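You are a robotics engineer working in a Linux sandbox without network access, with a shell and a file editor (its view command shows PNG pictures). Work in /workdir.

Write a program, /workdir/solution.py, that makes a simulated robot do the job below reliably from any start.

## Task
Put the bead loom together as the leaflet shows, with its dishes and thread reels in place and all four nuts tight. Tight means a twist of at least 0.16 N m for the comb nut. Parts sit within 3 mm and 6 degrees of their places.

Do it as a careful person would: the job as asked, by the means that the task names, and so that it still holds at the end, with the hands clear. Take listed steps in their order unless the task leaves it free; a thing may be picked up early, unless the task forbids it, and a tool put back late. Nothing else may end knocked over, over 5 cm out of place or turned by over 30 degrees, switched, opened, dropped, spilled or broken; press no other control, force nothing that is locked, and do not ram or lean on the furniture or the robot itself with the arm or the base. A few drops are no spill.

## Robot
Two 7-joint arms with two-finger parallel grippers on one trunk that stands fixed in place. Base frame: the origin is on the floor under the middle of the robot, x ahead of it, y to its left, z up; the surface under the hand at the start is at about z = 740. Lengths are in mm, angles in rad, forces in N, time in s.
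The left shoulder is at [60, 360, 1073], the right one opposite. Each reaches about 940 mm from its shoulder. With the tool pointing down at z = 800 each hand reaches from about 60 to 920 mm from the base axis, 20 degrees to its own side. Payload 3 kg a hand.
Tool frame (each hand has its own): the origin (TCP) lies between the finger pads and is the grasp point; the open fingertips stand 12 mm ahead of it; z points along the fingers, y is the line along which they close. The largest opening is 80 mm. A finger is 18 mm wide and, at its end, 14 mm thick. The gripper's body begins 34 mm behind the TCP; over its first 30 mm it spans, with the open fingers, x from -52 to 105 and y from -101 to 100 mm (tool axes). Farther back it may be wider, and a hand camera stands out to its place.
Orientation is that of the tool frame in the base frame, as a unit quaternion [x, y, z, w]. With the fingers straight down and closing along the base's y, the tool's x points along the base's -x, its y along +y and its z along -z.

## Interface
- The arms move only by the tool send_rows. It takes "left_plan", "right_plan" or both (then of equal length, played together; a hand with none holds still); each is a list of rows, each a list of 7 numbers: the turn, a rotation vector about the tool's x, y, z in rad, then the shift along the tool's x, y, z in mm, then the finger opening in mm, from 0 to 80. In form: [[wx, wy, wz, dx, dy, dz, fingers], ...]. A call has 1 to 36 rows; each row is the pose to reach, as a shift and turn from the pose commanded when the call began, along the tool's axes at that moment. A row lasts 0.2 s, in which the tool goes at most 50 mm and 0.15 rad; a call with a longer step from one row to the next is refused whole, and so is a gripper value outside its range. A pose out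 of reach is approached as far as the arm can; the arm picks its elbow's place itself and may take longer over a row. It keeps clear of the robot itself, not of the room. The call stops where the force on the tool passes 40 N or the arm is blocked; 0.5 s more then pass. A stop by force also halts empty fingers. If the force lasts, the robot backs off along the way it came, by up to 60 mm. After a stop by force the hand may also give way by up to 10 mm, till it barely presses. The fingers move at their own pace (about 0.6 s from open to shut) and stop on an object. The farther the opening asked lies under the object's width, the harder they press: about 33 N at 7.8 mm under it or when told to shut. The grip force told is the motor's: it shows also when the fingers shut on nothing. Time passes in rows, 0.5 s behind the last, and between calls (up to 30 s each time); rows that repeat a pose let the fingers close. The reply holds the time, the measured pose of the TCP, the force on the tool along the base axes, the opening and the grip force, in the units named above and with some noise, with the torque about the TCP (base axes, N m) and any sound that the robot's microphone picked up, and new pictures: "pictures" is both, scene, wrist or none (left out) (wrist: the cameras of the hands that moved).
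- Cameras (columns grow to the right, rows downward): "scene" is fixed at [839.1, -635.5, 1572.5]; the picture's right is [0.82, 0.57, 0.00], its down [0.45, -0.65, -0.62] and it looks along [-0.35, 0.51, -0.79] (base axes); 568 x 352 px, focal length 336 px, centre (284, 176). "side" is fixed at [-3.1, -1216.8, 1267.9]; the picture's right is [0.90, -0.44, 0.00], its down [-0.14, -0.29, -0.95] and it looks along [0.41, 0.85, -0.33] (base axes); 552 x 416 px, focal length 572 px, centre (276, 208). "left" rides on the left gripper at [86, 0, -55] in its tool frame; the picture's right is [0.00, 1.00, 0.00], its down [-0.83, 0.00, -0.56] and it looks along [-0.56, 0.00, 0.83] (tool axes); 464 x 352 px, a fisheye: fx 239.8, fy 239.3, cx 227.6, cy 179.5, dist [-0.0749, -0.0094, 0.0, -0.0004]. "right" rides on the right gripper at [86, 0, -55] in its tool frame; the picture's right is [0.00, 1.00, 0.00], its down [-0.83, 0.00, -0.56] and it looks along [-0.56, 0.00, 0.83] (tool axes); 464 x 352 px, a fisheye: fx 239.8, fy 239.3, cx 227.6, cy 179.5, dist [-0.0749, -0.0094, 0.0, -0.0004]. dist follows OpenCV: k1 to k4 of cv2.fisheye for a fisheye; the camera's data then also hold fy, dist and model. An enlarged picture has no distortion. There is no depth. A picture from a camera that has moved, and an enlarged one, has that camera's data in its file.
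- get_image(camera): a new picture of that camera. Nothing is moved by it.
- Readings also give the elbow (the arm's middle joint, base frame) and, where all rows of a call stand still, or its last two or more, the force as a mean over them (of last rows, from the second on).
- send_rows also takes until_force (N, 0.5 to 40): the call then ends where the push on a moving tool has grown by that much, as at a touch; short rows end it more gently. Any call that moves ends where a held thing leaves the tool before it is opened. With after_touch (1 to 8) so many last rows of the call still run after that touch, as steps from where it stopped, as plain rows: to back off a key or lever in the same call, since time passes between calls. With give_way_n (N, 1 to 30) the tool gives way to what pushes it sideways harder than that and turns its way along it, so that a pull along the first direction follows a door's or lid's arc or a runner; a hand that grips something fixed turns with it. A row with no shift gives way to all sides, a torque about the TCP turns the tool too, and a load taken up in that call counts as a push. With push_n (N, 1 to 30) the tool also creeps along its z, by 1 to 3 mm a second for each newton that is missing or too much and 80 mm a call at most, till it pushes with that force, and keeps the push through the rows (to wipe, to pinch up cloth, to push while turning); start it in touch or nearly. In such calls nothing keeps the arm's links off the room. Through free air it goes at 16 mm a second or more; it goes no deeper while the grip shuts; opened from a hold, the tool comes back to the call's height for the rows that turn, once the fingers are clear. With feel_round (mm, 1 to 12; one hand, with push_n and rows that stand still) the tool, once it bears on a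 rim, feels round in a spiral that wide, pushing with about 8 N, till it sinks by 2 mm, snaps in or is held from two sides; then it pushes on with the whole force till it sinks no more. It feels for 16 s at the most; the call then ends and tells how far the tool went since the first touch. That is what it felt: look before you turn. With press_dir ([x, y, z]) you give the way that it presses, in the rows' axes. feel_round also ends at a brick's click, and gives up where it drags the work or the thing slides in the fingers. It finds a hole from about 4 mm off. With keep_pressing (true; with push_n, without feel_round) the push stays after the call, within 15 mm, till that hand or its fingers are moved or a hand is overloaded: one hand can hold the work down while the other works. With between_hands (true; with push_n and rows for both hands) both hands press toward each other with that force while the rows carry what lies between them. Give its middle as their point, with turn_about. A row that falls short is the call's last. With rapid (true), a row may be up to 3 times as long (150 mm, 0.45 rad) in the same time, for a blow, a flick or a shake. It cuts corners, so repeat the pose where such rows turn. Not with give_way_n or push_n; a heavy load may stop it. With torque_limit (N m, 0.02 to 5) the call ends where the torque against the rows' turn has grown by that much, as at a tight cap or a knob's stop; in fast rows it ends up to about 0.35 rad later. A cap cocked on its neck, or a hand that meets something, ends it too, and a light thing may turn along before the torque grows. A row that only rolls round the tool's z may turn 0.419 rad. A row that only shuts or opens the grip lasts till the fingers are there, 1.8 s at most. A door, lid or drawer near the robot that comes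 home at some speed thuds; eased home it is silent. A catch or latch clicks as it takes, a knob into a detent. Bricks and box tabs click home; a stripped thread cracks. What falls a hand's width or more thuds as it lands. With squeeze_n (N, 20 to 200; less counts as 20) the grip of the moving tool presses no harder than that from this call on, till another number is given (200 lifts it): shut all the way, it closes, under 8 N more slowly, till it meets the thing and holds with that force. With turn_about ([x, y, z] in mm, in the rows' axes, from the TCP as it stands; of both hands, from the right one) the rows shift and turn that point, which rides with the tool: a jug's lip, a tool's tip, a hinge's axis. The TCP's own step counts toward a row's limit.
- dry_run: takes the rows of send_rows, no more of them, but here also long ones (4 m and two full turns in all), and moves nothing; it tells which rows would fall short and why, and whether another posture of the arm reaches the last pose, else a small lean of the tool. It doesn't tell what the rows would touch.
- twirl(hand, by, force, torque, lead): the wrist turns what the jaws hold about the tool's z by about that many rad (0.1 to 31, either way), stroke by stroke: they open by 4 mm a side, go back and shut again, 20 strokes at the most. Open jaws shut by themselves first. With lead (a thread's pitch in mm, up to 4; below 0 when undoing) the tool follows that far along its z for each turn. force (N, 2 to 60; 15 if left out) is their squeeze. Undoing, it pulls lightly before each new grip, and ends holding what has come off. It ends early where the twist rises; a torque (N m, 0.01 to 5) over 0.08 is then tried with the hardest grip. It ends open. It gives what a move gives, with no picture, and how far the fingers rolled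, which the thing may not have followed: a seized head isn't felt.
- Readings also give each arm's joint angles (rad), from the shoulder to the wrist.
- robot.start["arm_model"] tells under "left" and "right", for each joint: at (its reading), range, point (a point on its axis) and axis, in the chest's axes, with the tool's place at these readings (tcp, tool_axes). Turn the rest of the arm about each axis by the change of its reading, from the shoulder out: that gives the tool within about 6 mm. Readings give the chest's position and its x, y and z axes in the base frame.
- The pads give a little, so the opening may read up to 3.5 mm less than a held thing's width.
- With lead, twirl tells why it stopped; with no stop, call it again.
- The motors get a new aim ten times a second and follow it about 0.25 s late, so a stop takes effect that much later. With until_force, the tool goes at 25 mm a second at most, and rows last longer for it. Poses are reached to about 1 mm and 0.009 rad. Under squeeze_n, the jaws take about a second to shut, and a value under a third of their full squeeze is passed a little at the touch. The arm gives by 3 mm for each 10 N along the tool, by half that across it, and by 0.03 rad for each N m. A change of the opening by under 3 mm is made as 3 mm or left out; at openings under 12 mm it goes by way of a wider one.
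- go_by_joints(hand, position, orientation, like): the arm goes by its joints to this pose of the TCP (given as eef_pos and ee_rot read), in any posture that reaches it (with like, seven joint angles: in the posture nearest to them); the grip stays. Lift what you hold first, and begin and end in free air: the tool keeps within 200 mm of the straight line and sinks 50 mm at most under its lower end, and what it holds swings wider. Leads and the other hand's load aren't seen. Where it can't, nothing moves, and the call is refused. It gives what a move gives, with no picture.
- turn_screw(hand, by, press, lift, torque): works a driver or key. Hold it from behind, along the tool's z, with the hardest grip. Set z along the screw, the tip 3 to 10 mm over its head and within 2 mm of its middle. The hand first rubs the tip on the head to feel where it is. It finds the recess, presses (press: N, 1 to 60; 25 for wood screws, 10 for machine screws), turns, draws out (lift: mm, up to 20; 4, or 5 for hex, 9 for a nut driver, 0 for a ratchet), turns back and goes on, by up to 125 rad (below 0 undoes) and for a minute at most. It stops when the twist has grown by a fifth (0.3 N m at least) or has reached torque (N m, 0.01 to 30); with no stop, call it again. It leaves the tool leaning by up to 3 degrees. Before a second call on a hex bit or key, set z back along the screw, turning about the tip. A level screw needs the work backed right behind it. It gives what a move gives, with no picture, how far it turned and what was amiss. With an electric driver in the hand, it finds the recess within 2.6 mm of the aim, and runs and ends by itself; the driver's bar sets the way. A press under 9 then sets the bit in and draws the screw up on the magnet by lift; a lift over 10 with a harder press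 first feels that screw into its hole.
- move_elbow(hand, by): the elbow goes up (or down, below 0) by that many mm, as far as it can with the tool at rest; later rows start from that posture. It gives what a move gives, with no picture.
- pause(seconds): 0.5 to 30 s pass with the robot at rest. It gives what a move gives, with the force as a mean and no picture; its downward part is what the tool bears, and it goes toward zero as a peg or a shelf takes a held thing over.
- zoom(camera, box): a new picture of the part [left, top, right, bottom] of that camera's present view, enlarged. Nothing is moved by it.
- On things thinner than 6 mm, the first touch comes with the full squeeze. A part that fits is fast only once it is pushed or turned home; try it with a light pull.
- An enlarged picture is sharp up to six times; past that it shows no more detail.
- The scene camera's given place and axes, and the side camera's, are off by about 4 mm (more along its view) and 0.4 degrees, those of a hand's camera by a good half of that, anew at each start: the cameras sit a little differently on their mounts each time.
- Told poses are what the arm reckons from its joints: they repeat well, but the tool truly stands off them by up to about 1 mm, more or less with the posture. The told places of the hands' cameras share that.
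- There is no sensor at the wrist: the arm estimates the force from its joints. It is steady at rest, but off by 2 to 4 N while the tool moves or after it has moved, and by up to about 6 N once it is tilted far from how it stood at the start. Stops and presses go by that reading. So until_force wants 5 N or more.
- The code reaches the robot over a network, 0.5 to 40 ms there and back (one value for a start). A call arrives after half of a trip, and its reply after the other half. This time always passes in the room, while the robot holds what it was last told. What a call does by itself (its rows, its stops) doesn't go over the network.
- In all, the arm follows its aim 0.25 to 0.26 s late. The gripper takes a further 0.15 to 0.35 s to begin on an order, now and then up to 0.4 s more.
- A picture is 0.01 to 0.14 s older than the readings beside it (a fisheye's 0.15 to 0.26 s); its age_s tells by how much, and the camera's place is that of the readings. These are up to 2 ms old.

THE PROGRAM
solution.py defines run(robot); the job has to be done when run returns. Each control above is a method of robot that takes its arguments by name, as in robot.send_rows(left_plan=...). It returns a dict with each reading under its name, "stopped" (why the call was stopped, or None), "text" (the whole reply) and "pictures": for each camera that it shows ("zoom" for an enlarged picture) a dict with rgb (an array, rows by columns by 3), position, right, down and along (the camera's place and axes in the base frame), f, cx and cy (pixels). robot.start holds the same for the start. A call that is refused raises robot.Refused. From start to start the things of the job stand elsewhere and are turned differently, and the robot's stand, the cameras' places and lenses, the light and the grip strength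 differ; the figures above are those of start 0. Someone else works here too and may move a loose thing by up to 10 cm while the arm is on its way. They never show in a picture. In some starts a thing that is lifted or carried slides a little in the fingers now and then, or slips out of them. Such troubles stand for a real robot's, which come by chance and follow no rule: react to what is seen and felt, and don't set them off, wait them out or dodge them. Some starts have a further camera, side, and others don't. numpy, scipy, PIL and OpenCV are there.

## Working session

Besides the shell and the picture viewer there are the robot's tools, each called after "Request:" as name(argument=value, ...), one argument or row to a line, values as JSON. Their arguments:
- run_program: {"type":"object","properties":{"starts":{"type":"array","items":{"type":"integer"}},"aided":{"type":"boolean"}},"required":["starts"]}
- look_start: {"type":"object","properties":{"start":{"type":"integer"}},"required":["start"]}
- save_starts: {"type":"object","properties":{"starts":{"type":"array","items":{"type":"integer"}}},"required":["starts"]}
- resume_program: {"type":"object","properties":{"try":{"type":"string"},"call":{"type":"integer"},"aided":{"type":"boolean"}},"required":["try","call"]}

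Start 0 reads:
clock: 0.0
left_eef_pos: [601.6, 150.7, 1071.4]
left_ee_rot: [-0.001, 1.0, 0.0, 0.0]
left_force: [0.0, 0.0, 0.0]
left_torque: [0.0, 0.0, 0.0]
left_gripper_width: 80.0
left_gripper_force: 0.1
left_joint angles: [0.262, 0.099, 0.112, 1.943, -0.012, 1.101, 0.379]
left_elbow: [166.8, 322.1, 1379.0]
right_eef_pos: [505.9, -305.8, 1039.9]
right_ee_rot: [0.001, 1.0, 0.0, -0.001]
right_force: [0.0, 0.0, 0.0]
right_torque: [0.0, 0.0, 0.0]
right_gripper_width: 80.0
right_gripper_force: 0.1
right_joint angles: [0.037, -0.258, 0.08, 2.438, 0.026, 0.962, 0.103]
right_elbow: [59.2, -353.0, 1399.9]
chest position: [-0.2, -0.0, 1072.9]
chest axes: [[1.0, 0.0004, 0.0], [-0.0004, 1.0, 0.0], [0.0, 0.0, 1.0]]
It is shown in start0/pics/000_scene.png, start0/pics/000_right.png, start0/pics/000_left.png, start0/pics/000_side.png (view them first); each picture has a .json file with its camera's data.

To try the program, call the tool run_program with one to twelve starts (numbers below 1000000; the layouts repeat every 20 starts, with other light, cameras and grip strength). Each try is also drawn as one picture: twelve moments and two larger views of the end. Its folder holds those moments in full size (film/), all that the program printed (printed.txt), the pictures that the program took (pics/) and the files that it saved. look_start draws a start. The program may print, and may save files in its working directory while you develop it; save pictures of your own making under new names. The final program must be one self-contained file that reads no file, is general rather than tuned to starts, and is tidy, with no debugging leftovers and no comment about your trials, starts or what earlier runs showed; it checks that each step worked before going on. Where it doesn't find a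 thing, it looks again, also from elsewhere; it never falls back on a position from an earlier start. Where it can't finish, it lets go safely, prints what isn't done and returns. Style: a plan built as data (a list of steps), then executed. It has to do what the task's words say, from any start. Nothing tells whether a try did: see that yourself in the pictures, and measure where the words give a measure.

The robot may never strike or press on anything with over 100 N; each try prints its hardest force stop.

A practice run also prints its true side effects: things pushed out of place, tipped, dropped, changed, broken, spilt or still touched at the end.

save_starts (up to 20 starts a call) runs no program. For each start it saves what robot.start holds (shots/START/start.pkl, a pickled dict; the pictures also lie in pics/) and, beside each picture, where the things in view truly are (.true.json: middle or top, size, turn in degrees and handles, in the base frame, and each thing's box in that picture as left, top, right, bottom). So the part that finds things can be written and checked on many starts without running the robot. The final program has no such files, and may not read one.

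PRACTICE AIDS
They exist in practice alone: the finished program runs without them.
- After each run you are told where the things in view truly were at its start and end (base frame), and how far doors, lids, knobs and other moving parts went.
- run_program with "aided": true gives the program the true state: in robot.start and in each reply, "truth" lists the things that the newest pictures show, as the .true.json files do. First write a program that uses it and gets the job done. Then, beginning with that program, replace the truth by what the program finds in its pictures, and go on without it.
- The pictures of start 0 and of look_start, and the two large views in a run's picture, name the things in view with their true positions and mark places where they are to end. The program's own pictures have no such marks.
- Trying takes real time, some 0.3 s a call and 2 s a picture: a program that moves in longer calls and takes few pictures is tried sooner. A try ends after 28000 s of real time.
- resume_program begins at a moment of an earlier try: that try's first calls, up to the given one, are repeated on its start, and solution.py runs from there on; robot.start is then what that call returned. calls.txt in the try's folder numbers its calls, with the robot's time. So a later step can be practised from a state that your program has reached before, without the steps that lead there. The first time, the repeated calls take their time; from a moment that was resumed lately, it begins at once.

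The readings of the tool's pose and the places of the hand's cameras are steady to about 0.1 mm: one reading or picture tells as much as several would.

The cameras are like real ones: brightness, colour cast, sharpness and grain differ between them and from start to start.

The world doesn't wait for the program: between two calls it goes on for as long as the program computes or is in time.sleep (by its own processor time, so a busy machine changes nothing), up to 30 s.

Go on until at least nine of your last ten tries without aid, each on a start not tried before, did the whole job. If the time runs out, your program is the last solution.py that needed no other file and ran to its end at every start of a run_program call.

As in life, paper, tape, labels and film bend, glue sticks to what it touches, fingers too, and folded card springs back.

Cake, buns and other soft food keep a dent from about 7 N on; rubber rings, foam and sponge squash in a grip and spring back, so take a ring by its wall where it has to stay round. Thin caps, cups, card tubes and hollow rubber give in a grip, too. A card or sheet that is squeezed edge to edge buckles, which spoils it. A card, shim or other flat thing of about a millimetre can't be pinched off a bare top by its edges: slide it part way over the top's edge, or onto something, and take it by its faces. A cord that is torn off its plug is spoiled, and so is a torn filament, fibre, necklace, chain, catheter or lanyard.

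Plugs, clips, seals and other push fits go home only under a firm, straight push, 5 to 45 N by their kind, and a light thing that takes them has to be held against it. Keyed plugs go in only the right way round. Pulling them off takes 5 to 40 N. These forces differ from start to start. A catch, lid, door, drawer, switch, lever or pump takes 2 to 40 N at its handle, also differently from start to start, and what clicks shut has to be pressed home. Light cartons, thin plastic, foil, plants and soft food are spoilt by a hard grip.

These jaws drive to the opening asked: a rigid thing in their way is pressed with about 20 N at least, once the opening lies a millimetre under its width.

```bash
cd /workdir; ls -laR . | head -60; cat start0/pics/*.json | head -100; nproc; free -g; python3 -c "import cv2, scipy, numpy; print(cv2.__version__, scipy.__version__, numpy.__version__)"
```

```text
.:
total 16
drwxr-xr-x  4 agent agent 4096 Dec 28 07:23 .
drwxr-xr-x 22 root  root  4096 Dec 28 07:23 ..
drwxr-xr-x  2 agent agent 4096 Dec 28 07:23 pics
drwxr-xr-x  3 agent agent 4096 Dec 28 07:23 start0

./pics:
total 8
drwxr-xr-x 2 agent agent 4096 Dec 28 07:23 .
drwxr-xr-x 4 agent agent 4096 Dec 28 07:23 ..

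./start0:
total 12
drwxr-xr-x 3 agent agent 4096 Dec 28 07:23 .
drwxr-xr-x 4 agent agent 4096 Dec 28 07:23 ..
drwxr-xr-x 2 agent agent 4096 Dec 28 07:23 pics

./start0/pics:
total 1208
drwxr-xr-x 2 agent agent   4096 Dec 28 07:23 .
drwxr-xr-x 3 agent agent   4096 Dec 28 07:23 ..
-rw-r--r-- 1 agent agent    267 Jan  1  1970 000_left.json
-rw-r--r-- 1 agent agent 257018 Jan  1  1970 000_left.png
-rw-r--r-- 1 agent agent    268 Jan  1  1970 000_right.json
-rw-r--r-- 1 agent agent 258148 Jan  1  1970 000_right.png
-rw-r--r-- 1 agent agent    195 Jan  1  1970 000_scene.json
-rw-r--r-- 1 agent agent 354248 Jan  1  1970 000_scene.png
-rw-r--r-- 1 agent agent    197 Jan  1  1970 000_side.json
-rw-r--r-- 1 agent agent 333724 Jan  1  1970 000_side.png
{"position": [515.6, 150.2, 1126.5], "right": [-0.0021, 1.0, 0.002], "down": [0.8267, 0.0006, 0.5626], "along": [0.5626, 0.0028, -0.8267], "f": 239.8, "cx": 227.6, "cy": 179.5, "fy": 239.3, "dist": [-0.0749, -0.0094, 0.0, -0.0004], "model": "fisheye", "age_s": 0.212}{"position": [419.7, -307.0, 1093.8], "right": [0.0013, 1.0, 0.0017], "down": [0.8271, -0.0019, 0.5619], "along": [0.5619, 0.0006, -0.8271], "f": 239.8, "cx": 227.6, "cy": 179.5, "fy": 239.3, "dist": [-0.0749, -0.0094, 0.0, -0.0004], "model": "fisheye", "age_s": 0.16}{"position": [839.1, -635.5, 1572.5], "right": [0.8237, 0.567, 0.0], "down": [0.4459, -0.6477, -0.6178], "along": [-0.3503, 0.5089, -0.7863], "f": 336.4, "cx": 284.0, "cy": 176.0, "age_s": 0.083}{"position": [-3.1, -1216.8, 1267.9], "right": [0.8997, -0.4364, 0.0], "down": [-0.1424, -0.2936, -0.9453], "along": [0.4125, 0.8505, -0.3263], "f": 571.5, "cx": 276.0, "cy": 208.0, "age_s": 0.057}2
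               total        used        free      shared  buff/cache   available
Mem:               3           0           3           0           0           3
Swap:              0           0           0
4.12.0 1.16.1 2.3.5
```

View /workdir/start0/pics/000_scene.png

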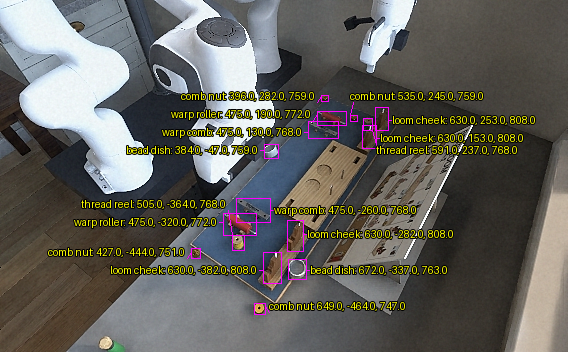

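View /workdir/start0/pics/000_right.png

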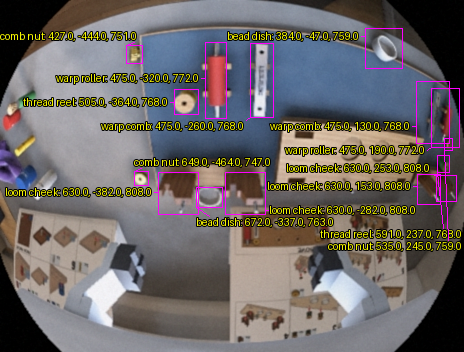

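View /workdir/start0/pics/000_left.png

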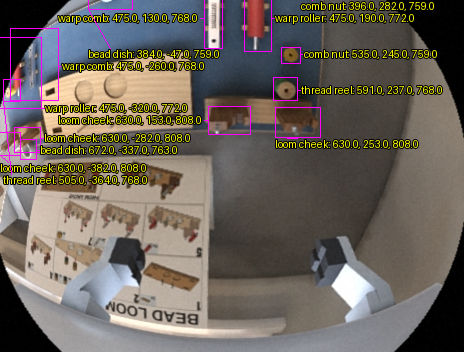

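View /workdir/start0/pics/000_side.png

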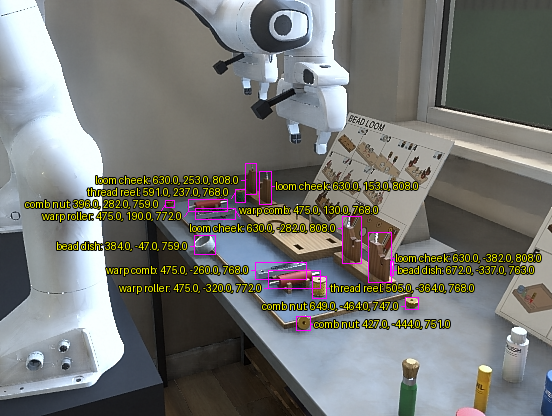

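Request:
save_starts(
  starts=[0,1,2,3,4,5,6,7,8,9,10,11,12,13,14,15,16,17,18,19],
)

```text
shots/0: start.pkl, pics/000_scene.true.json, pics/000_right.true.json, pics/000_left.true.json, pics/000_side.true.json
shots/1: start.pkl, pics/000_scene.true.json, pics/000_right.true.json, pics/000_left.true.json, pics/000_side.true.json
shots/2: start.pkl, pics/000_scene.true.json, pics/000_right.true.json, pics/000_left.true.json, pics/000_side.true.json
shots/3: start.pkl, pics/000_scene.true.json, pics/000_right.true.json, pics/000_left.true.json, pics/000_side.true.json
shots/4: start.pkl, pics/000_scene.true.json, pics/000_right.true.json, pics/000_left.true.json, pics/000_side.true.json
shots/5: start.pkl, pics/000_scene.true.json, pics/000_right.true.json, pics/000_left.true.json, pics/000_side.true.json
shots/6: start.pkl, pics/000_scene.true.json, pics/000_right.true.json, pics/000_left.true.json, pics/000_side.true.json
shots/7: start.pkl, pics/000_scene.true.json, pics/000_right.true.json, pics/000_left.true.json, pics/000_side.true.json
shots/8: start.pkl, pics/000_scene.true.json, pics/000_right.true.json, pics/000_left.true.json, pics/000_side.true.json
shots/9: start.pkl, pics/000_scene.true.json, pics/000_right.true.json, pics/000_left.true.json, pics/000_side.true.json
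shots/10: start.pkl, pics/000_scene.true.json, pics/000_right.true.json, pics/000_left.true.json, pics/000_side.true.json
shots/11: start.pkl, pics/000_scene.true.json, pics/000_right.true.json, pics/000_left.true.json, pics/000_side.true.json
shots/12: start.pkl, pics/000_scene.true.json, pics/000_right.true.json, pics/000_left.true.json, pics/000_side.true.json
shots/13: start.pkl, pics/000_scene.true.json, pics/000_right.true.json, pics/000_left.true.json, pics/000_side.true.json
shots/14: start.pkl, pics/000_scene.true.json, pics/000_right.true.json, pics/000_left.true.json, pics/000_side.true.json
shots/15: start.pkl, pics/000_scene.true.json, pics/000_right.true.json, pics/000_left.true.json, pics/000_side.true.json
shots/16: start.pkl, pics/000_scene.true.json, pics/000_right.true.json, pics/000_left.true.json, pics/000_side.true.json
shots/17: start.pkl, pics/000_scene.true.json, pics/000_right.true.json, pics/000_left.true.json, pics/000_side.true.json
shots/18: start.pkl, pics/000_scene.true.json, pics/000_right.true.json, pics/000_left.true.json, pics/000_side.true.json
shots/19: start.pkl, pics/000_scene.true.json, pics/000_right.true.json, pics/000_left.true.json, pics/000_side.true.json
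```

```bash
cd /workdir; ls -R shots/0; cat shots/0/pics/000_scene.true.json; echo; python3 -c "
import pickle
s=pickle.load(open('shots/0/start.pkl','rb'))
for k,v in s.items():
    if k=='pictures':
        for c,p in v.items(): print(c,{a:(b if a!='rgb' else b.shape) for a,b in p.items()})
    else: print(k,repr(v))
"
```

```text
shots/0:
pics
start.pkl

shots/0/pics:
000_left.json
000_left.png
000_left.true.json
000_right.json
000_right.png
000_right.true.json
000_scene.json
000_scene.png
000_scene.true.json
000_side.json
000_side.png
000_side.true.json
{"time_s": 0.0, "things": [{"name": "loom cheek", "centre": [630.0, 153.0, 808.0], "size": [55.0, 12.0, 104.0], "yaw": -90.0, "tilt": 0, "foot_top_z": [756.0, 860.0], "box": [362, 125, 376, 148]}, {"name": "loom cheek", "centre": [630.0, 253.0, 808.0], "size": [55.0, 12.0, 104.0], "yaw": -90.0, "tilt": 0, "foot_top_z": [756.0, 860.0], "box": [375, 107, 388, 130]}, {"name": "loom cheek", "centre": [630.0, -282.0, 808.0], "size": [55.0, 12.0, 104.0], "yaw": 90.0, "tilt": 0, "foot_top_z": [756.0, 860.0], "box": [287, 220, 303, 251]}, {"name": "loom cheek", "centre": [630.0, -382.0, 808.0], "size": [55.0, 12.0, 104.0], "yaw": 90.0, "tilt": 0, "foot_top_z": [756.0, 860.0], "box": [263, 252, 281, 283]}, {"name": "warp roller", "centre": [475.0, 190.0, 772.0], "size": [24.0, 24.0, 110.0], "yaw": 90.0, "tilt": 90, "foot_top_z": [760.0, 784.0], "box": [317, 111, 346, 125]}, {"name": "warp comb", "centre": [475.0, 130.0, 768.0], "size": [16.0, 108.0, 18.0], "yaw": -90.0, "tilt": 0, "foot_top_z": [759.0, 776.0], "box": [308, 121, 338, 138]}, {"name": "bead dish", "centre": [384.0, -47.0, 759.0], "size": [44.0, 44.0, 22.0], "yaw": -101.0, "tilt": 26, "foot_top_z": [738.0, 780.0], "box": [264, 144, 278, 158]}, {"name": "thread reel",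 "centre": [505.0, -364.0, 768.0], "size": [27.0, 26.0, 32.0], "yaw": 125.0, "tilt": 0, "foot_top_z": [752.0, 784.0], "box": [232, 235, 244, 250]}, {"name": "warp roller", "centre": [475.0, -320.0, 772.0], "size": [24.0, 24.0, 110.0], "yaw": 90.0, "tilt": 90, "foot_top_z": [760.0, 784.0], "box": [223, 213, 256, 235]}, {"name": "warp comb", "centre": [475.0, -260.0, 768.0], "size": [16.0, 108.0, 18.0], "yaw": -90.0, "tilt": 0, "foot_top_z": [759.0, 776.0], "box": [236, 198, 270, 222]}, {"name": "bead dish", "centre": [672.0, -337.0, 763.0], "size": [44.0, 44.0, 22.0], "yaw": -93.0, "tilt": 0, "foot_top_z": [752.0, 774.0], "box": [288, 259, 306, 279]}, {"name": "thread reel", "centre": [591.0, 237.0, 768.0], "size": [27.0, 26.0, 32.0], "yaw": 148.0, "tilt": 0, "foot_top_z": [752.0, 784.0], "box": [363, 118, 372, 130]}, {"name": "comb nut", "centre": [535.0, 245.0, 759.0], "size": [24.0, 23.0, 14.0], "yaw": -44.0, "tilt": 0, "foot_top_z": [752.0, 766.0], "box": [350, 115, 357, 121]}, {"name": "comb nut", "centre": [396.0, 282.0, 759.0], "size": [24.0, 23.0, 14.0], "yaw": 30.0, "tilt": 0, "foot_top_z": [752.0, 766.0], "box": [321, 95, 328, 101]}, {"name": "comb nut", "centre": [427.0, -444.0, 751.0], "size": [24.0, 23.0, 14.0], "yaw": 17.0, "tilt": 59, "foot_top_z": [733.0, 769.0], "box": [191, 248, 200, 258]}, {"name": "comb nut", "centre": [649.0, -464.0, 747.0], "size": [24.0, 23.0, 14.0], "yaw": -150.0, "tilt": 0, "foot_top_z": [740.0, 754.0], "box": [254, 303, 265, 314]}]}
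stopped None
text 'clock: 0.0\nleft_eef_pos: [601.6, 150.7, 1071.4]\nleft_ee_rot: [-0.001, 1.0, 0.0, 0.0]\nleft_force: [0.0, 0.0, 0.0]\nleft_torque: [0.0, 0.0, 0.0]\nleft_gripper_width: 80.0\nleft_gripper_force: 0.1\nleft_joint angles: [0.262, 0.099, 0.112, 1.943, -0.012, 1.101, 0.379]\nleft_elbow: [166.8, 322.1, 1379.0]\nright_eef_pos: [505.9, -305.8, 1039.9]\nright_ee_rot: [0.001, 1.0, 0.0, -0.001]\nright_force: [0.0, 0.0, 0.0]\nright_torque: [0.0, 0.0, 0.0]\nright_gripper_width: 80.0\nright_gripper_force: 0.1\nright_joint angles: [0.037, -0.258, 0.08, 2.438, 0.026, 0.962, 0.103]\nright_elbow: [59.2, -353.0, 1399.9]\nchest position: [-0.2, -0.0, 1072.9]\nchest axes: [[1.0, 0.0004, 0.0], [-0.0004, 1.0, 0.0], [0.0, 0.0, 1.0]]'
clock 0.0
left_eef_pos [601.6, 150.7, 1071.4]
left_ee_rot [-0.001, 1.0, 0.0, 0.0]
left_force [0.0, 0.0, 0.0]
left_torque [0.0, 0.0, 0.0]
left_gripper_width 80.0
left_gripper_force 0.1
left_joint angles [0.262, 0.099, 0.112, 1.943, -0.012, 1.101, 0.379]
left_elbow [166.8, 322.1, 1379.0]
right_eef_pos [505.9, -305.8, 1039.9]
right_ee_rot [0.001, 1.0, 0.0, -0.001]
right_force [0.0, 0.0, 0.0]
right_torque [0.0, 0.0, 0.0]
right_gripper_width 80.0
right_gripper_force 0.1
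right_joint angles [0.037, -0.258, 0.08, 2.438, 0.026, 0.962, 0.103]
right_elbow [59.2, -353.0, 1399.9]
chest position [-0.2, -0.0, 1072.9]
chest axes [[1.0, 0.0004, 0.0], [-0.0004, 1.0, 0.0], [0.0, 0.0, 1.0]]
scene {'position': array([ 839.1, -635.5, 1572.5]), 'right': array([0.8237, 0.567 , 0.    ]), 'down': array([ 0.4459, -0.6477, -0.6178]), 'along': array([-0.3503,  0.5089, -0.7863]), 'f': 336.4, 'cx': 284.0, 'cy': 176.0, 'age_s': 0.083, 'rgb': (352, 568, 3)}
right {'position': array([ 419.7, -307. , 1093.8]), 'right': array([0.0013, 1.    , 0.0017]), 'down': array([ 0.8271, -0.0019,  0.5619]), 'along': array([ 5.619e-01,  6.000e-04, -8.271e-01]), 'f': 239.8, 'cx': 227.6, 'cy': 179.5, 'fy': 239.3, 'dist': array([-0.0749, -0.0094,  0.    , -0.0004]), 'model': 'fisheye', 'age_s': 0.16, 'rgb': (352, 464, 3)}
left {'position': array([ 515.6,  150.2, 1126.5]), 'right': array([-0.0021,  1.    ,  0.002 ]), 'down': array([8.267e-01, 6.000e-04, 5.626e-01]), 'along': array([ 0.5626,  0.0028, -0.8267]), 'f': 239.8, 'cx': 227.6, 'cy': 179.5, 'fy': 239.3, 'dist': array([-0.0749, -0.0094,  0.    , -0.0004]), 'model': 'fisheye', 'age_s': 0.212, 'rgb': (352, 464, 3)}
side {'position': array([   -3.1, -1216.8,  1267.9]), 'right': array([ 0.8997, -0.4364,  0.    ]), 'down': array([-0.1424, -0.2936, -0.9453]), 'along': array([ 0.4125,  0.8505, -0.3263]), 'f': 571.5, 'cx': 276.0, 'cy': 208.0, 'age_s': 0.057, 'rgb': (416, 552, 3)}
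arm_model {'left': {'at': [0.26162, 0.09966, 0.11118, 1.94255, -0.01292, 1.10113, 0.37874], 'range': [[-2.86234, 2.86234], [-1.72788, 1.72788], [-2.86234, 2.86234], [0.10472, 3.03687], [-2.86234, 2.86234], [-0.57596, 3.12414], [-3.64774, 2.07694]], 'point': [[60.0, 360.0, 0.0], [60.0, 360.0, 0.0], [90.4, 351.9, 314.4], [166.8, 321.9, 306.3], [520.1, 182.8, 205.6], [520.1, 182.8, 205.6], [601.8, 150.4, 98.5]], 'axis': [[0.0, 0.0, -1.0], [0.2586, 0.966, 0.0], [-0.0962, 0.0257, -0.995], [0.3636, 0.9315, -0.011], [-0.8284, 0.3288, 0.4536], [0.3691, 0.9294, 0.0004], [0.0008, -0.0008, 1.0]], 'slides': [False, False, False, False, False, False, False], 'tcp': [601.7, 150.5, -1.5], 'tool_axes': [[-1.0, -0.0007, 0.0008], [-0.0006, 1.0, 0.0008], [-0.0008, 0.0008, -1.0]]}, 'right': {'at': [0.03665, -0.25779, 0.08081, 2.43857, 0.02601, 0.96203, 0.10245], 'range': [[-2.86234, 2.86234], [-1.72788, 1.72788], [-2.86234, 2.86234], [0.10472, 3.03687], [-2.86234, 2.86234], [-0.57596, 3.12414], [-3.64774, 2.07694]], 'point': [[60.0, -360.0, 0.0], [60.0, -360.0, 0.0], [-20.5, -363.0, 305.6], [58.7, -353.4, 326.5], [418.6, -315.0, 173.9], [418.6, -315.0, 173.9], [505.9, -306.2, 66.8]], 'axis': [[0.0, 0.0, 1.0], [-0.0366, 0.9993, 0.0], [-0.2548, -0.0093, 0.9669], [-0.1146, 0.9932, -0.0206], [0.8152, 0.0822, -0.5733], [-0.0998, 0.995, 0.0007], [-0.0018, 0.0006, -1.0]], 'slides': [False, False, False, False, False, False, False], 'tcp': [505.8, -306.1, -33.2], 'tool_axes': [[-1.0, 0.0026, 0.0018], [0.0026, 1.0, 0.0006], [-0.0018, 0.0006, -1.0]]}}
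```

```bash
cd /workdir; cat > tools_truth.py <<'E'
import json,glob,sys,pickle
def truth(s):
    out={}
    for f in glob.glob(f'shots/{s}/pics/*.true.json'):
        for t in json.load(open(f))['things']:
            out[(t['name'],tuple(t['centre']))]=t
    return sorted(out.values(),key=lambda t:(t['name'],t['centre'][1]))
if __name__=='__main__':
  for s in range(20):
    st=pickle.load(open(f'shots/{s}/start.pkl','rb'))
    print('==',s,list(st['pictures']),st['left_eef_pos'],st['right_eef_pos'],st['chest position'],st['pictures']['scene']['position'])
    print('  '+' | '.join(f"{t['name'].split()[1]} {int(t['centre'][0])},{int(t['centre'][1])},{int(t['centre'][2])} y{int(t['yaw'])} t{t['tilt']}" for t in truth(s)))
E
python3 tools_truth.py
```

```text
== 0 ['scene', 'right', 'left', 'side'] [601.6, 150.7, 1071.4] [505.9, -305.8, 1039.9] [-0.2, -0.0, 1072.9] [ 839.1 -635.5 1572.5]
  dish 672,-337,763 y-93 t0 | dish 384,-47,759 y-101 t26 | nut 649,-464,747 y-150 t0 | nut 427,-444,751 y17 t59 | nut 535,245,759 y-44 t0 | nut 396,282,759 y30 t0 | cheek 630,-382,808 y90 t0 | cheek 630,-282,808 y90 t0 | cheek 630,153,808 y-90 t0 | cheek 630,253,808 y-90 t0 | reel 505,-364,768 y125 t0 | reel 591,237,768 y148 t0 | comb 475,-260,768 y-90 t0 | comb 475,130,768 y-90 t0 | roller 475,-320,772 y90 t90 | roller 475,190,772 y90 t90
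== 1 ['scene', 'right', 'left', 'side'] [527.9, 293.7, 1009.4] [521.5, -116.0, 1004.7] [-0.1, 0.0, 1073.1] [ 919.9 -578.1 1524.6]
  dish 480,45,758 y70 t22 | dish 470,344,751 y-23 t0 | nut 672,-222,759 y-88 t0 | nut 530,-75,759 y-71 t0 | nut 805,377,747 y-158 t0 | nut 567,430,747 y151 t0 | cheek 730,-282,808 y90 t0 | cheek 730,-182,808 y90 t0 | cheek 730,253,808 y-90 t0 | cheek 730,353,808 y-90 t0 | reel 470,-325,756 y141 t0 | reel 595,-96,768 y74 t0 | comb 575,-160,768 y-90 t0 | comb 575,230,768 y-90 t0 | roller 575,-220,772 y90 t90 | roller 575,290,772 y90 t90
== 2 ['scene', 'right', 'left', 'side'] [477.8, 84.3, 1018.1] [428.9, -358.9, 1025.3] [-0.1, 0.0, 1073.1] [ 940.9 -460.9 1563.9]
  dish 317,-223,751 y59 t0 | dish 320,49,751 y-53 t0 | nut 666,-369,747 y-105 t0 | nut 526,-348,759 y-8 t0 | nut 310,125,747 y-43 t0 | nut 529,349,747 y-55 t0 | cheek 580,-382,808 y90 t0 | cheek 580,-282,808 y90 t0 | cheek 580,153,808 y-90 t0 | cheek 580,253,808 y-90 t0 | reel 426,67,768 y40 t0 | reel 453,359,756 y36 t0 | comb 425,-260,768 y-90 t0 | comb 425,130,768 y-90 t0 | roller 425,-320,772 y90 t90 | roller 425,190,772 y90 t90
== 3 ['scene', 'right', 'left', 'side'] [484.7, 177.7, 1057.4] [482.1, -303.3, 1082.2] [0.0, -0.0, 1073.0] [ -40.4 -628.8 1423.6]
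  dish 322,-144,757 y47 t17 | dish 358,-26,763 y171 t0 | nut 315,-375,747 y-58 t0 | nut 660,-358,747 y74 t0 | nut 671,234,747 y-112 t0 | nut 586,368,751 y-177 t90 | cheek 580,-332,808 y90 t0 | cheek 580,-232,808 y90 t0 | cheek 580,203,808 y-90 t0 | cheek 580,303,808 y-90 t0 | reel 307,-263,753 y-90 t90 | reel 418,-136,768 y82 t0 | comb 425,-210,768 y-90 t0 | comb 425,180,768 y-90 t0 | roller 425,-270,772 y90 t90 | roller 425,240,772 y90 t90
== 4 ['scene', 'right', 'left', 'side'] [577.3, 125.4, 1057.4] [457.1, -395.1, 1081.5] [-0.0, 0.0, 1073.1] [ 159.6 -840.7 1419.1]
  dish 477,-294,763 y-155 t0 | dish 305,-99,763 y98 t0 | nut 565,-421,759 y-141 t0 | nut 588,-348,751 y-97 t90 | nut 285,95,750 y-28 t30 | nut 519,341,747 y-43 t0 | cheek 530,-382,808 y90 t0 | cheek 530,-282,808 y90 t0 | cheek 530,153,808 y-90 t0 | cheek 530,253,808 y-90 t0 | reel 498,-461,756 y-65 t0 | reel 272,259,756 y-132 t0 | comb 375,-260,768 y-90 t0 | comb 375,130,768 y-90 t0 | roller 375,-320,772 y90 t90 | roller 375,190,772 y90 t90
== 5 ['scene', 'right', 'left', 'side'] [544.2, 222.4, 1018.5] [486.7, -253.6, 1053.3] [-0.1, 0.0, 1073.0] [  61.4 -588.7 1369. ]
  dish 406,10,763 y46 t0 | dish 336,181,760 y-7 t29 | nut 541,-217,759 y120 t0 | nut 359,-81,759 y-159 t0 | nut 404,134,759 y160 t0 | nut 452,193,759 y-18 t0 | cheek 580,-282,808 y90 t0 | cheek 580,-182,808 y90 t0 | cheek 580,253,808 y-90 t0 | cheek 580,353,808 y-90 t0 | reel 365,-297,768 y-151 t0 | reel 324,265,756 y-161 t0 | comb 425,-160,768 y-90 t0 | comb 425,230,768 y-90 t0 | roller 425,-220,772 y90 t90 | roller 425,290,772 y90 t90
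== 6 ['scene', 'right', 'left', 'side'] [548.7, 182.3, 1087.4] [526.1, -248.7, 1011.4] [-0.0, -0.0, 1072.9] [ 882.3  -27.3 1674. ]
  dish 284,-105,759 y-173 t26 | dish 273,7,757 y-71 t17 | nut 614,-284,747 y6 t0 | nut 467,-275,759 y59 t0 | nut 354,69,759 y111 t0 | nut 304,119,759 y-156 t0 | cheek 530,-282,808 y90 t0 | cheek 530,-182,808 y90 t0 | cheek 530,253,808 y-90 t0 | cheek 530,353,808 y-90 t0 | reel 275,-254,756 y103 t0 | reel 297,174,768 y10 t0 | comb 375,-160,768 y-90 t0 | comb 375,230,768 y-90 t0 | roller 375,-220,772 y90 t90 | roller 375,290,772 y90 t90
== 7 ['scene', 'right', 'left', 'side'] [615.4, 27.0, 1083.2] [536.4, -344.2, 1017.2] [0.0, -0.0, 1072.9] [  70.7 -745.1 1366.9]
  dish 323,-134,757 y-63 t17 | dish 320,65,751 y-146 t0 | nut 313,-430,747 y-5 t0 | nut 648,-360,747 y114 t0 | nut 455,51,759 y-32 t0 | nut 651,186,747 y21 t0 | cheek 580,-382,808 y90 t0 | cheek 580,-282,808 y90 t0 | cheek 580,153,808 y-90 t0 | cheek 580,253,808 y-90 t0 | reel 309,-45,756 y-134 t0 | reel 526,145,768 y-12 t0 | comb 425,-260,768 y-90 t0 | comb 425,130,768 y-90 t0 | roller 425,-320,772 y90 t90 | roller 425,190,772 y90 t90
== 8 ['scene', 'right', 'left', 'side'] [547.2, 199.6, 1086.3] [597.5, -296.9, 1061.4] [-0.1, 0.1, 1073.0] [    5.2 -1052.2  1554.3]
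  dish 373,-9,751 y-166 t0 | dish 427,283,763 y-37 t0 | nut 414,-462,747 y-148 t0 | nut 376,-413,747 y39 t0 | nut 574,135,759 y-3 t0 | nut 385,188,750 y-96 t50 | cheek 630,-382,808 y90 t0 | cheek 630,-282,808 y90 t0 | cheek 630,153,808 y-90 t0 | cheek 630,253,808 y-90 t0 | reel 456,-153,768 y39 t0 | reel 489,258,768 y-2 t0 | comb 475,-260,768 y-90 t0 | comb 475,130,768 y-90 t0 | roller 475,-320,772 y90 t90 | roller 475,190,772 y90 t90
== 9 ['scene', 'right', 'left', 'side'] [617.8, 218.2, 1071.4] [513.1, -275.4, 1075.3] [0.0, 0.0, 1073.0] [1084.5   77.3 1624.1]
  dish 470,-405,763 y42 t0 | dish 383,-214,759 y-12 t24 | nut 578,-334,759 y-112 t0 | nut 370,-114,747 y-61 t0 | nut 385,126,750 y61 t50 | nut 492,315,750 y9 t33 | cheek 630,-382,808 y90 t0 | cheek 630,-282,808 y90 t0 | cheek 630,153,808 y-90 t0 | cheek 630,253,808 y-90 t0 | reel 401,-449,756 y-54 t0 | reel 408,-57,768 y-17 t0 | comb 475,-260,768 y-90 t0 | comb 475,130,768 y-90 t0 | roller 475,-320,772 y90 t90 | roller 475,190,772 y90 t90
== 10 ['scene', 'right', 'left', 'side'] [658.7, 236.1, 1100.8] [580.1, -276.7, 1034.9] [0.2, 0.0, 1073.0] [ 153.2 -679.8 1542.6]
  dish 463,-338,763 y128 t0 | dish 413,320,763 y84 t0 | nut 327,-415,747 y75 t0 | nut 584,-295,751 y179 t57 | nut 274,179,747 y-96 t0 | nut 471,212,759 y-68 t0 | cheek 530,-332,808 y90 t0 | cheek 530,-232,808 y90 t0 | cheek 530,203,808 y-90 t0 | cheek 530,303,808 y-90 t0 | reel 373,90,768 y-95 t0 | reel 468,316,768 y119 t0 | comb 375,-210,768 y-90 t0 | comb 375,180,768 y-90 t0 | roller 375,-270,772 y90 t90 | roller 375,240,772 y90 t90
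== 11 ['scene', 'right', 'left', 'side'] [618.8, 201.9, 1088.2] [519.2, -224.7, 1068.5] [0.0, -0.1, 1073.0] [ 217.4 -763.6 1364.5]
  dish 369,-2,751 y88 t0 | dish 683,193,760 y-15 t32 | nut 579,-268,759 y52 t0 | nut 381,-177,751 y85 t90 | nut 579,220,759 y112 t0 | nut 645,330,747 y-144 t0 | cheek 630,-382,808 y90 t0 | cheek 630,-282,808 y90 t0 | cheek 630,153,808 y-90 t0 | cheek 630,253,808 y-90 t0 | reel 372,-132,753 y94 t90 | reel 389,342,756 y-166 t0 | comb 475,-260,768 y-90 t0 | comb 475,130,768 y-90 t0 | roller 475,-320,772 y90 t90 | roller 475,190,772 y90 t90
== 12 ['scene', 'right', 'left', 'side'] [632.3, 215.8, 1096.8] [570.6, -305.3, 1104.4] [-0.0, 0.1, 1073.2] [ -38.5 -790.1 1600.2]
  dish 483,-24,763 y105 t0 | dish 545,158,763 y93 t0 | nut 721,-217,759 y-120 t0 | nut 460,-89,759 y32 t0 | nut 737,205,747 y53 t0 | nut 425,374,747 y-21 t0 | cheek 680,-282,808 y90 t0 | cheek 680,-182,808 y90 t0 | cheek 680,252,808 y-90 t0 | cheek 680,352,808 y-90 t0 | reel 429,112,756 y-60 t0 | reel 645,432,753 y179 t90 | comb 525,-160,768 y-90 t0 | comb 525,230,768 y-90 t0 | roller 525,-220,772 y90 t90 | roller 525,290,772 y90 t90
== 13 ['scene', 'right', 'left', 'side'] [576.1, 292.3, 1073.8] [503.2, -138.6, 1003.0] [-0.0, 0.0, 1073.1] [  39.1 -660.  1429. ]
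  dish 272,-9,751 y-69 t0 | dish 272,125,751 y115 t0 | nut 265,-301,747 y78 t0 | nut 259,-203,747 y-55 t0 | nut 260,272,747 y49 t0 | nut 429,452,747 y167 t0 | cheek 530,-282,808 y90 t0 | cheek 530,-182,808 y90 t0 | cheek 530,253,808 y-90 t0 | cheek 530,353,808 y-90 t0 | reel 330,-384,756 y123 t0 | reel 444,396,768 y-157 t0 | comb 375,-160,768 y-90 t0 | comb 375,230,768 y-90 t0 | roller 375,-220,772 y90 t90 | roller 375,290,772 y90 t90
== 14 ['scene', 'right', 'left', 'side'] [594.2, 196.7, 1013.7] [565.4, -246.4, 1015.5] [-0.2, -0.1, 1073.1] [1024.4 -678.  1888.3]
  dish 448,-138,763 y88 t0 | dish 439,292,763 y64 t0 | nut 436,-414,759 y75 t0 | nut 365,-218,747 y-4 t0 | nut 381,126,747 y156 t0 | nut 365,293,747 y-110 t0 | cheek 630,-382,808 y90 t0 | cheek 630,-282,808 y90 t0 | cheek 630,153,808 y-90 t0 | cheek 630,253,808 y-90 t0 | reel 447,-218,768 y-171 t0 | reel 362,-36,756 y-163 t0 | comb 475,-260,768 y-90 t0 | comb 475,130,768 y-90 t0 | roller 475,-320,772 y90 t90 | roller 475,190,772 y90 t90
== 15 ['scene', 'right', 'left', 'side'] [612.1, 144.6, 1099.5] [493.5, -296.3, 1081.8] [-0.2, -0.0, 1073.0] [ 174.9 -749.2 1455.6]
  dish 635,-260,759 y86 t28 | dish 349,122,763 y-74 t0 | nut 575,-431,747 y69 t0 | nut 334,-374,751 y-89 t90 | nut 546,224,759 y-152 t0 | nut 542,295,759 y59 t0 | cheek 580,-332,808 y90 t0 | cheek 580,-232,808 y90 t0 | cheek 580,203,808 y-90 t0 | cheek 580,303,808 y-90 t0 | reel 419,-404,756 y77 t0 | reel 327,-68,756 y10 t0 | comb 425,-210,768 y-90 t0 | comb 425,180,768 y-90 t0 | roller 425,-270,772 y90 t90 | roller 425,240,772 y90 t90
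== 16 ['scene', 'right', 'left', 'side'] [659.1, 192.6, 1087.2] [465.5, -219.9, 1078.1] [0.1, 0.1, 1072.9] [ 597.4 -702.6 1365.4]
  dish 430,-150,758 y179 t22 | dish 453,-7,763 y162 t0 | nut 433,-309,747 y-133 t0 | nut 749,-208,747 y57 t0 | nut 453,108,759 y-81 t0 | nut 435,292,750 y-110 t50 | cheek 680,-232,808 y90 t0 | cheek 680,-132,808 y90 t0 | cheek 680,302,808 y-90 t0 | cheek 680,402,808 y-90 t0 | reel 634,-234,768 y80 t0 | reel 453,225,768 y-13 t0 | comb 525,-110,768 y-90 t0 | comb 525,280,768 y-90 t0 | roller 525,-170,772 y90 t90 | roller 525,340,772 y90 t90
== 17 ['scene', 'right', 'left', 'side'] [609.3, 258.9, 996.7] [499.5, -217.3, 1067.1] [0.1, -0.0, 1073.2] [ 802.8 -871.6 1658.9]
  dish 369,-177,751 y-155 t0 | dish 373,-47,757 y-6 t17 | nut 475,-300,747 y-36 t0 | nut 689,-224,747 y-17 t0 | nut 564,299,759 y13 t0 | nut 382,480,747 y-106 t0 | cheek 630,-232,808 y90 t0 | cheek 630,-132,808 y90 t0 | cheek 630,303,808 y-90 t0 | cheek 630,403,808 y-90 t0 | reel 690,182,756 y-97 t0 | reel 429,485,756 y44 t0 | comb 475,-110,768 y-90 t0 | comb 475,280,768 y-90 t0 | roller 475,-170,772 y90 t90 | roller 475,340,772 y90 t90
== 18 ['scene', 'right', 'left', 'side'] [509.7, 116.9, 1003.4] [508.3, -319.8, 1029.7] [-0.1, -0.0, 1072.9] [ 957.4  136.7 1579.8]
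  dish 363,-138,763 y-173 t0 | dish 382,49,763 y55 t0 | nut 488,-359,759 y60 t0 | nut 281,-225,747 y60 t0 | nut 470,260,759 y-50 t0 | nut 514,333,747 y139 t0 | cheek 530,-382,808 y90 t0 | cheek 530,-282,808 y90 t0 | cheek 530,153,808 y-90 t0 | cheek 530,253,808 y-90 t0 | reel 488,-297,768 y114 t0 | reel 329,339,753 y-170 t90 | comb 375,-260,768 y-90 t0 | comb 375,130,768 y-90 t0 | roller 375,-320,772 y90 t90 | roller 375,190,772 y90 t90
== 19 ['scene', 'right', 'left', 'side'] [595.2, 291.5, 1060.9] [614.7, -252.8, 1050.2] [0.2, 0.1, 1073.1] [ 278.5 -635.6 1553.1]
  dish 529,-258,763 y-148 t0 | dish 531,282,763 y-33 t0 | nut 422,-319,759 y44 t0 | nut 679,-254,747 y-143 t0 | nut 309,210,747 y23 t0 | nut 322,275,747 y-3 t0 | cheek 580,-282,808 y90 t0 | cheek 580,-182,808 y90 t0 | cheek 580,253,808 y-90 t0 | cheek 580,353,808 y-90 t0 | reel 351,-262,768 y-156 t0 | reel 355,72,768 y-113 t0 | comb 425,-160,768 y-90 t0 | comb 425,230,768 y-90 t0 | roller 425,-220,772 y90 t90 | roller 425,290,772 y90 t90
```

```bash
cd /workdir; mkdir -p v; python3 -c "
import cv2,numpy as np,pickle
for k in range(2):
  ims=[]
  for s in range(k*9,k*9+9):
    st=pickle.load(open(f'shots/{s}/start.pkl','rb'))
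    im=st['pictures']['scene']['rgb'][:,:,::-1].copy()
    im=cv2.resize(im,(568,352))
    cv2.putText(im,str(s),(5,20),0,0.7,(0,255,255),2)
    ims.append(im)
  cv2.imwrite(f'v/scenes{k}.png',np.vstack([np.hstack(ims[i*3:i*3+3]) for i in range(3)]))
"
```

```text
(no output)
```

View /workdir/v/scenes0.png

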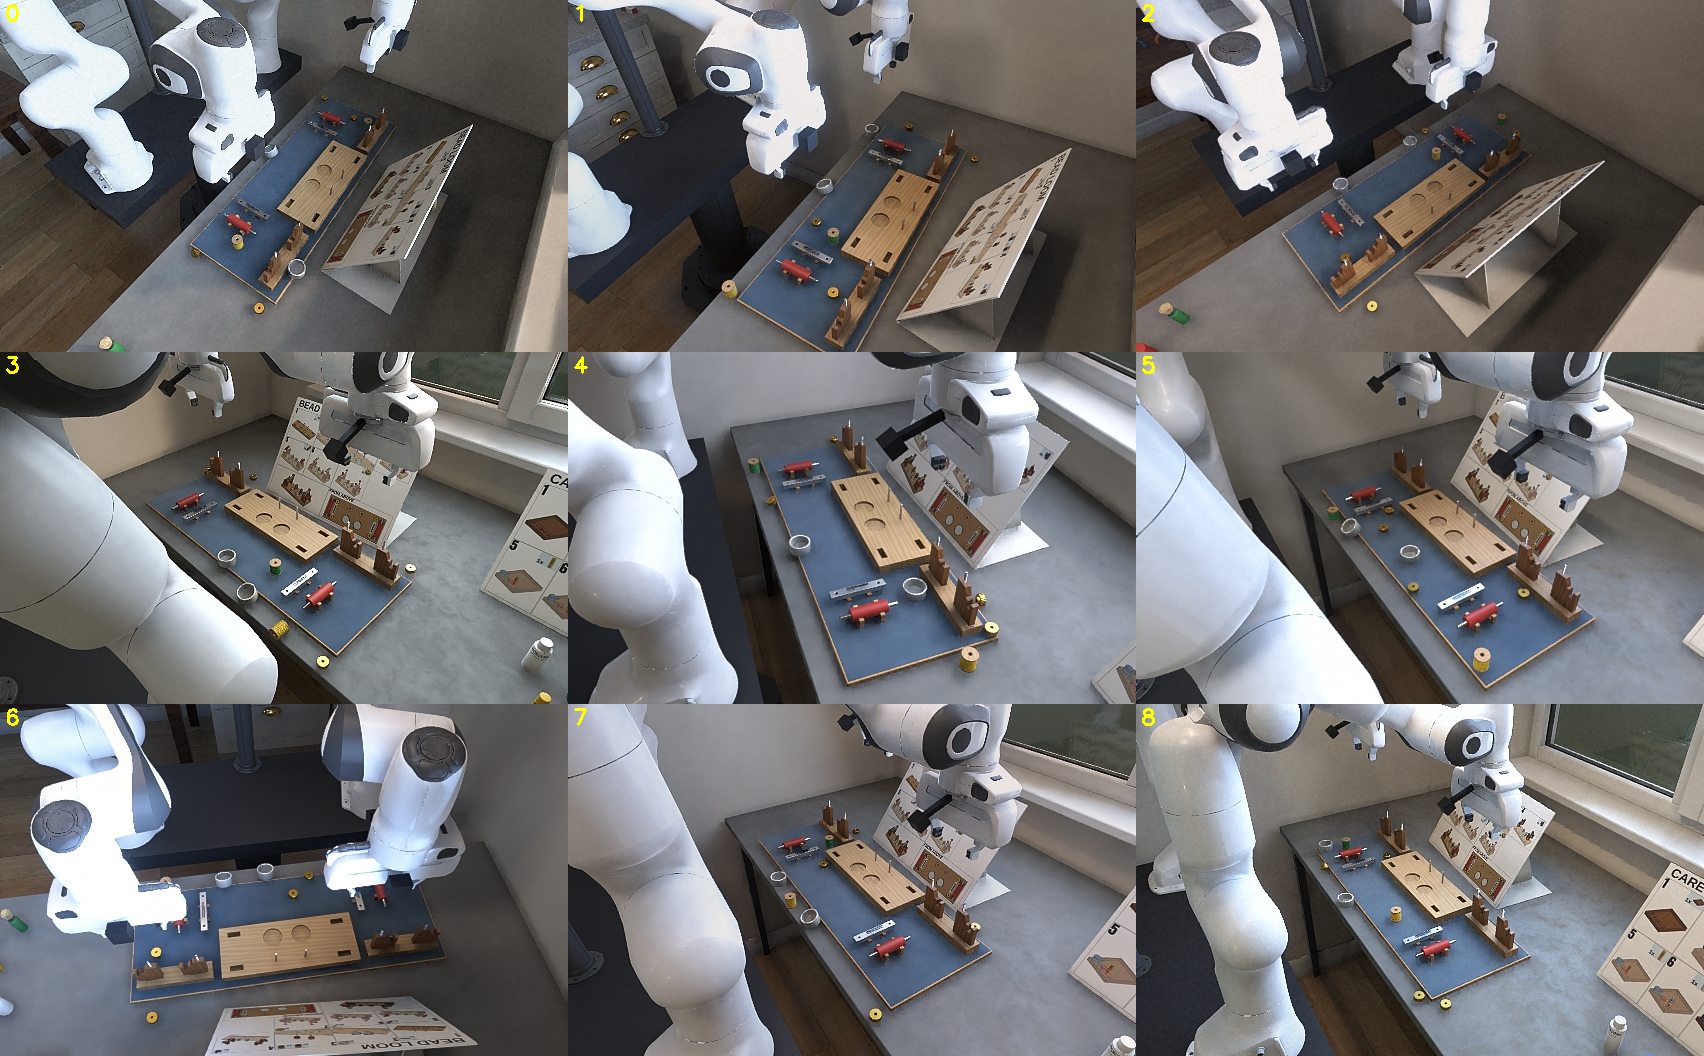

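```bash
cd /workdir; cat > solution.py <<'E'
import numpy as np, cv2, pickle
from scipy.spatial.transform import Rotation as Rot
def run(robot):
    st=robot.start
    out={}
    def z(name,cam,box):
        r=robot.zoom(camera=cam,box=box)
        p=r['pictures']['zoom']; out[name]=p
        print(name,{k:(v if k!='rgb' else v.shape) for k,v in p.items()}, r['text'][:300])
        cv2.imwrite(name+'.png',p['rgb'][:,:,::-1])
    z('leaf_side','side',[290,100,470,280])
    def pose(h,r): return np.array(r[h+'_eef_pos']),Rot.from_quat(r[h+'_ee_rot'])
    # leaflet view with right hand
    R=Rot.from_matrix(np.array([[-1,0,0],[0,1,0],[0,0,-1.]]))
    r=robot.go_by_joints(hand='left',position=[450,400,1050],orientation=R.as_quat().tolist())
    print(r['text'])
    R2=Rot.from_euler('y',-25,degrees=True)*R
    r=robot.go_by_joints(hand='right',position=[560,-65,1050],orientation=R2.as_quat().tolist())
    print(r['text'])
    r=robot.get_image(camera='right'); print(r['text'])
    cv2.imwrite('r0.png',r['pictures']['right']['rgb'][:,:,::-1])
    z('leaf_r','right',[100,50,360,260])
    z('leaf_r1','right',[120,70,240,170])
    z('leaf_r2','right',[220,70,340,170])
    z('leaf_r3','right',[120,150,240,250])
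    z('leaf_r4','right',[220,150,340,250])
E
```

```text
(no output)
```

Request:
run_program(
  starts=[0],
  aided=true,
)

```text
start 0: the program ran to its end; ended at 4 s after 9 calls; force stops 0; side effects: none; picture: runs/002_start0/film.png
truly, at the start (base frame, mm): loom cheek middle [630.0, 153.0, 808.0], turned -90.0 degrees; loom cheek middle [630.0, 253.0, 808.0], turned -90.0 degrees; loom cheek middle [630.0, -282.0, 808.0], turned 90.0 degrees; loom cheek middle [630.0, -382.0, 808.0], turned 90.0 degrees; warp roller middle [475.0, 190.0, 772.0], turned 90.0 degrees; warp comb middle [475.0, 130.0, 768.0], turned -90.0 degrees; bead dish middle [384.0, -47.0, 759.0], turned -101.0 degrees; thread reel middle [505.0, -364.0, 768.0], turned 125.0 degrees; warp roller middle [475.0, -320.0, 772.0], turned 90.0 degrees; warp comb middle [475.0, -260.0, 768.0], turned -90.0 degrees; bead dish middle [672.0, -337.0, 763.0], turned -93.0 degrees; thread reel middle [591.0, 237.0, 768.0], turned 148.0 degrees; comb nut middle [535.0, 245.0, 759.0], turned -44.0 degrees; comb nut middle [396.0, 282.0, 759.0], turned 30.0 degrees; comb nut middle [427.0, -444.0, 751.0], turned 17.0 degrees; comb nut middle [649.0, -464.0, 747.0], turned -150.0 degrees
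truly, at the end (base frame, mm): loom cheek middle [630.0, 153.0, 808.0], turned -90.0 degrees; loom cheek middle [630.0, 253.0, 808.0], turned -90.0 degrees; loom cheek middle [630.0, -282.0, 808.0], turned 90.0 degrees; loom cheek middle [630.0, -382.0, 808.0], turned 90.0 degrees; warp roller middle [475.0, 190.0, 772.0], turned 90.0 degrees; warp comb middle [475.0, 130.0, 768.0], turned -90.0 degrees; bead dish middle [384.0, -47.0, 759.0], turned -101.0 degrees; thread reel middle [505.0, -364.0, 768.0], turned 125.0 degrees; warp roller middle [475.0, -320.0, 772.0], turned 90.0 degrees; warp comb middle [475.0, -260.0, 768.0], turned -90.0 degrees; bead dish middle [672.0, -337.0, 763.0], turned -93.0 degrees; thread reel middle [591.0, 237.0, 768.0], turned 148.0 degrees; comb nut middle [535.0, 245.0, 759.0], turned -44.0 degrees; comb nut middle [396.0, 282.0, 759.0], turned 30.0 degrees; comb nut middle [427.0, -444.0, 751.0], turned 17.0 degrees; comb nut middle [649.0, -464.0, 747.0], turned -150.0 degrees
ht_gripper_force: 0.1
right_joint angles: [0.037, -0.257, 0.082, 2.438, 0.026, 0.962, 0.103]
right_elbow: [59.2, -353.0, 1399.9]
chest position: [-0.2, -0.0, 1072.9]
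chest axes: [[1.0, 0.0002, 0.0], [-0.0002, 1.0, 0.0], [0.0, 0.0, 1.0]]
clock: 3.7
left_eef_pos: [449.7, 400.5, 1050.3]
left_ee_rot: [-0.001, 1.0, 0.0, -0.001]
left_force: [1.4, 1.8, 1.6]
left_torque: [-0.19, 0.01, -0.13]
left_gripper_width: 80.0
left_gripper_force: 0.0
left_joint angles: [-0.215, -0.456, 0.108, 2.59, 0.056, 1.009, -0.147]
left_elbow: [-1.7, 337.1, 1393.1]
right_eef_pos: [559.8, -64.8, 1050.0]
right_ee_rot: [0.001, 0.976, 0.0, 0.216]
right_force: [1.4, -1.4, -0.4]
right_torque: [0.18, 0.03, -0.05]
right_gripper_width: 80.0
right_gripper_force: 0.1
right_joint angles: [0.431, -0.019, 0.129, 2.267, -0.431, 0.562, 0.892]
right_elbow: [124.1, -318.9, 1390.9]
chest position: [-0.2, -0.0, 1072.9]
chest axes: [[1.0, 0.0001, 0.0], [-0.0001, 1.0, 0.0], [0.0, 0.0, 1.0]]
taken
leaf_r {'position': array([ 458.4,  -65.7, 1062.6]), 'right': array([1.5e-03, 1.0e+00, 7.0e-04]), 'down': array([ 0.5115, -0.0014,  0.8593]), 'along': array([ 0.8593, -0.001 , -0.5115]), 'f': 312.6, 'cx': 225.8, 'cy': 284.0, 'age_s': 0.184, 'rgb': (464, 464, 3)} 1.30 times; it has an f, cx and cy of its own
leaf_r1 {'position': array([ 458.4,  -65.7, 1062.7]), 'right': array([1.7e-03, 1.0e+00, 8.0e-04]), 'down': array([ 0.5114, -0.0016,  0.8593]), 'along': array([ 0.8593, -0.0011, -0.5114]), 'f': 767.2, 'cx': 420.4, 'cy': 461.5, 'age_s': 0.158, 'rgb': (464, 464, 3)} 3.20 times; it has an f, cx and cy of its own
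leaf_r2 {'position': array([ 458.5,  -65.6, 1062.8]), 'right': array([1.8e-03, 1.0e+00, 9.0e-04]), 'down': array([ 0.5113, -0.0017,  0.8594]), 'along': array([ 0.8594, -0.0011, -0.5113]), 'f': 756.7, 'cx': 26.3, 'cy': 460.6, 'age_s': 0.178, 'rgb': (464, 464, 3)} 3.16 times; it has an f, cx and cy of its own
leaf_r3 {'position': array([ 458.5,  -65.5, 1062.9]), 'right': array([0.0018, 1.    , 0.0011]), 'down': array([ 0.5112, -0.0019,  0.8595]), 'along': array([ 0.8594, -0.0011, -0.5112]), 'f': 820.3, 'cx': 419.8, 'cy': 149.6, 'age_s': 0.175, 'rgb': (464, 464, 3)} 3.42 times; it has an f, cx and cy of its own
leaf_r4 {'position': array([ 458.5,  -65.5, 1062.9]), 'right': array([0.0018, 1.    , 0.0011]), 'down': array([ 0.5112, -0.0019,  0.8594]), 'along': array([ 0.8594, -0.0011, -0.5112]), 'f': 809.1, 'cx': 26.6, 'cy': 149.7, 'age_s': 0.161, 'rgb': (464, 464, 3)} 3.37 times; it has an f, cx and cy of its own
```

```bash
cd /workdir; ls -R runs/002_start0; cat runs/002_start0/calls.txt; cd runs/002_start0; python3 -c "
import cv2,numpy as np,glob
f=lambda n:cv2.imread(glob.glob('**/'+n+'.png',recursive=True)[0])
a=[cv2.resize(f(n),(464,464)) for n in ['leaf_side','leaf_r1','leaf_r2','leaf_r','leaf_r3','leaf_r4']]
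cv2.imwrite('/workdir/v/a.png',np.vstack([np.hstack(a[:3]),np.hstack(a[3:])]))
"
```

```text
runs/002_start0:
calls.txt
film
film.png
leaf_r.png
leaf_r1.png
leaf_r2.png
leaf_r3.png
leaf_r4.png
leaf_side.png
pics
printed.txt
r0.png
solution.py

runs/002_start0/film:
00_0s.png
01_0s.png
02_0s.png
03_0s.png
04_0s.png
05_0s.png
06_4s.png
07_4s.png
08_4s.png
09_4s.png
10_4s.png
11_4s.png

runs/002_start0/pics:
000_left.json
000_left.png
000_right.json
000_right.png
000_scene.json
000_scene.png
000_side.json
000_side.png
001_zoom.json
001_zoom.png
004_right.json
004_right.png
005_zoom.json
005_zoom.png
006_zoom.json
006_zoom.png
007_zoom.json
007_zoom.png
008_zoom.json
008_zoom.png
009_zoom.json
009_zoom.png
1 0.0 s zoom
2 1.8 s go_by_joints
3 3.7 s go_by_joints
4 3.7 s get_image
5 3.8 s zoom
6 3.8 s zoom
7 3.8 s zoom
8 3.8 s zoom
9 3.9 s zoom
```

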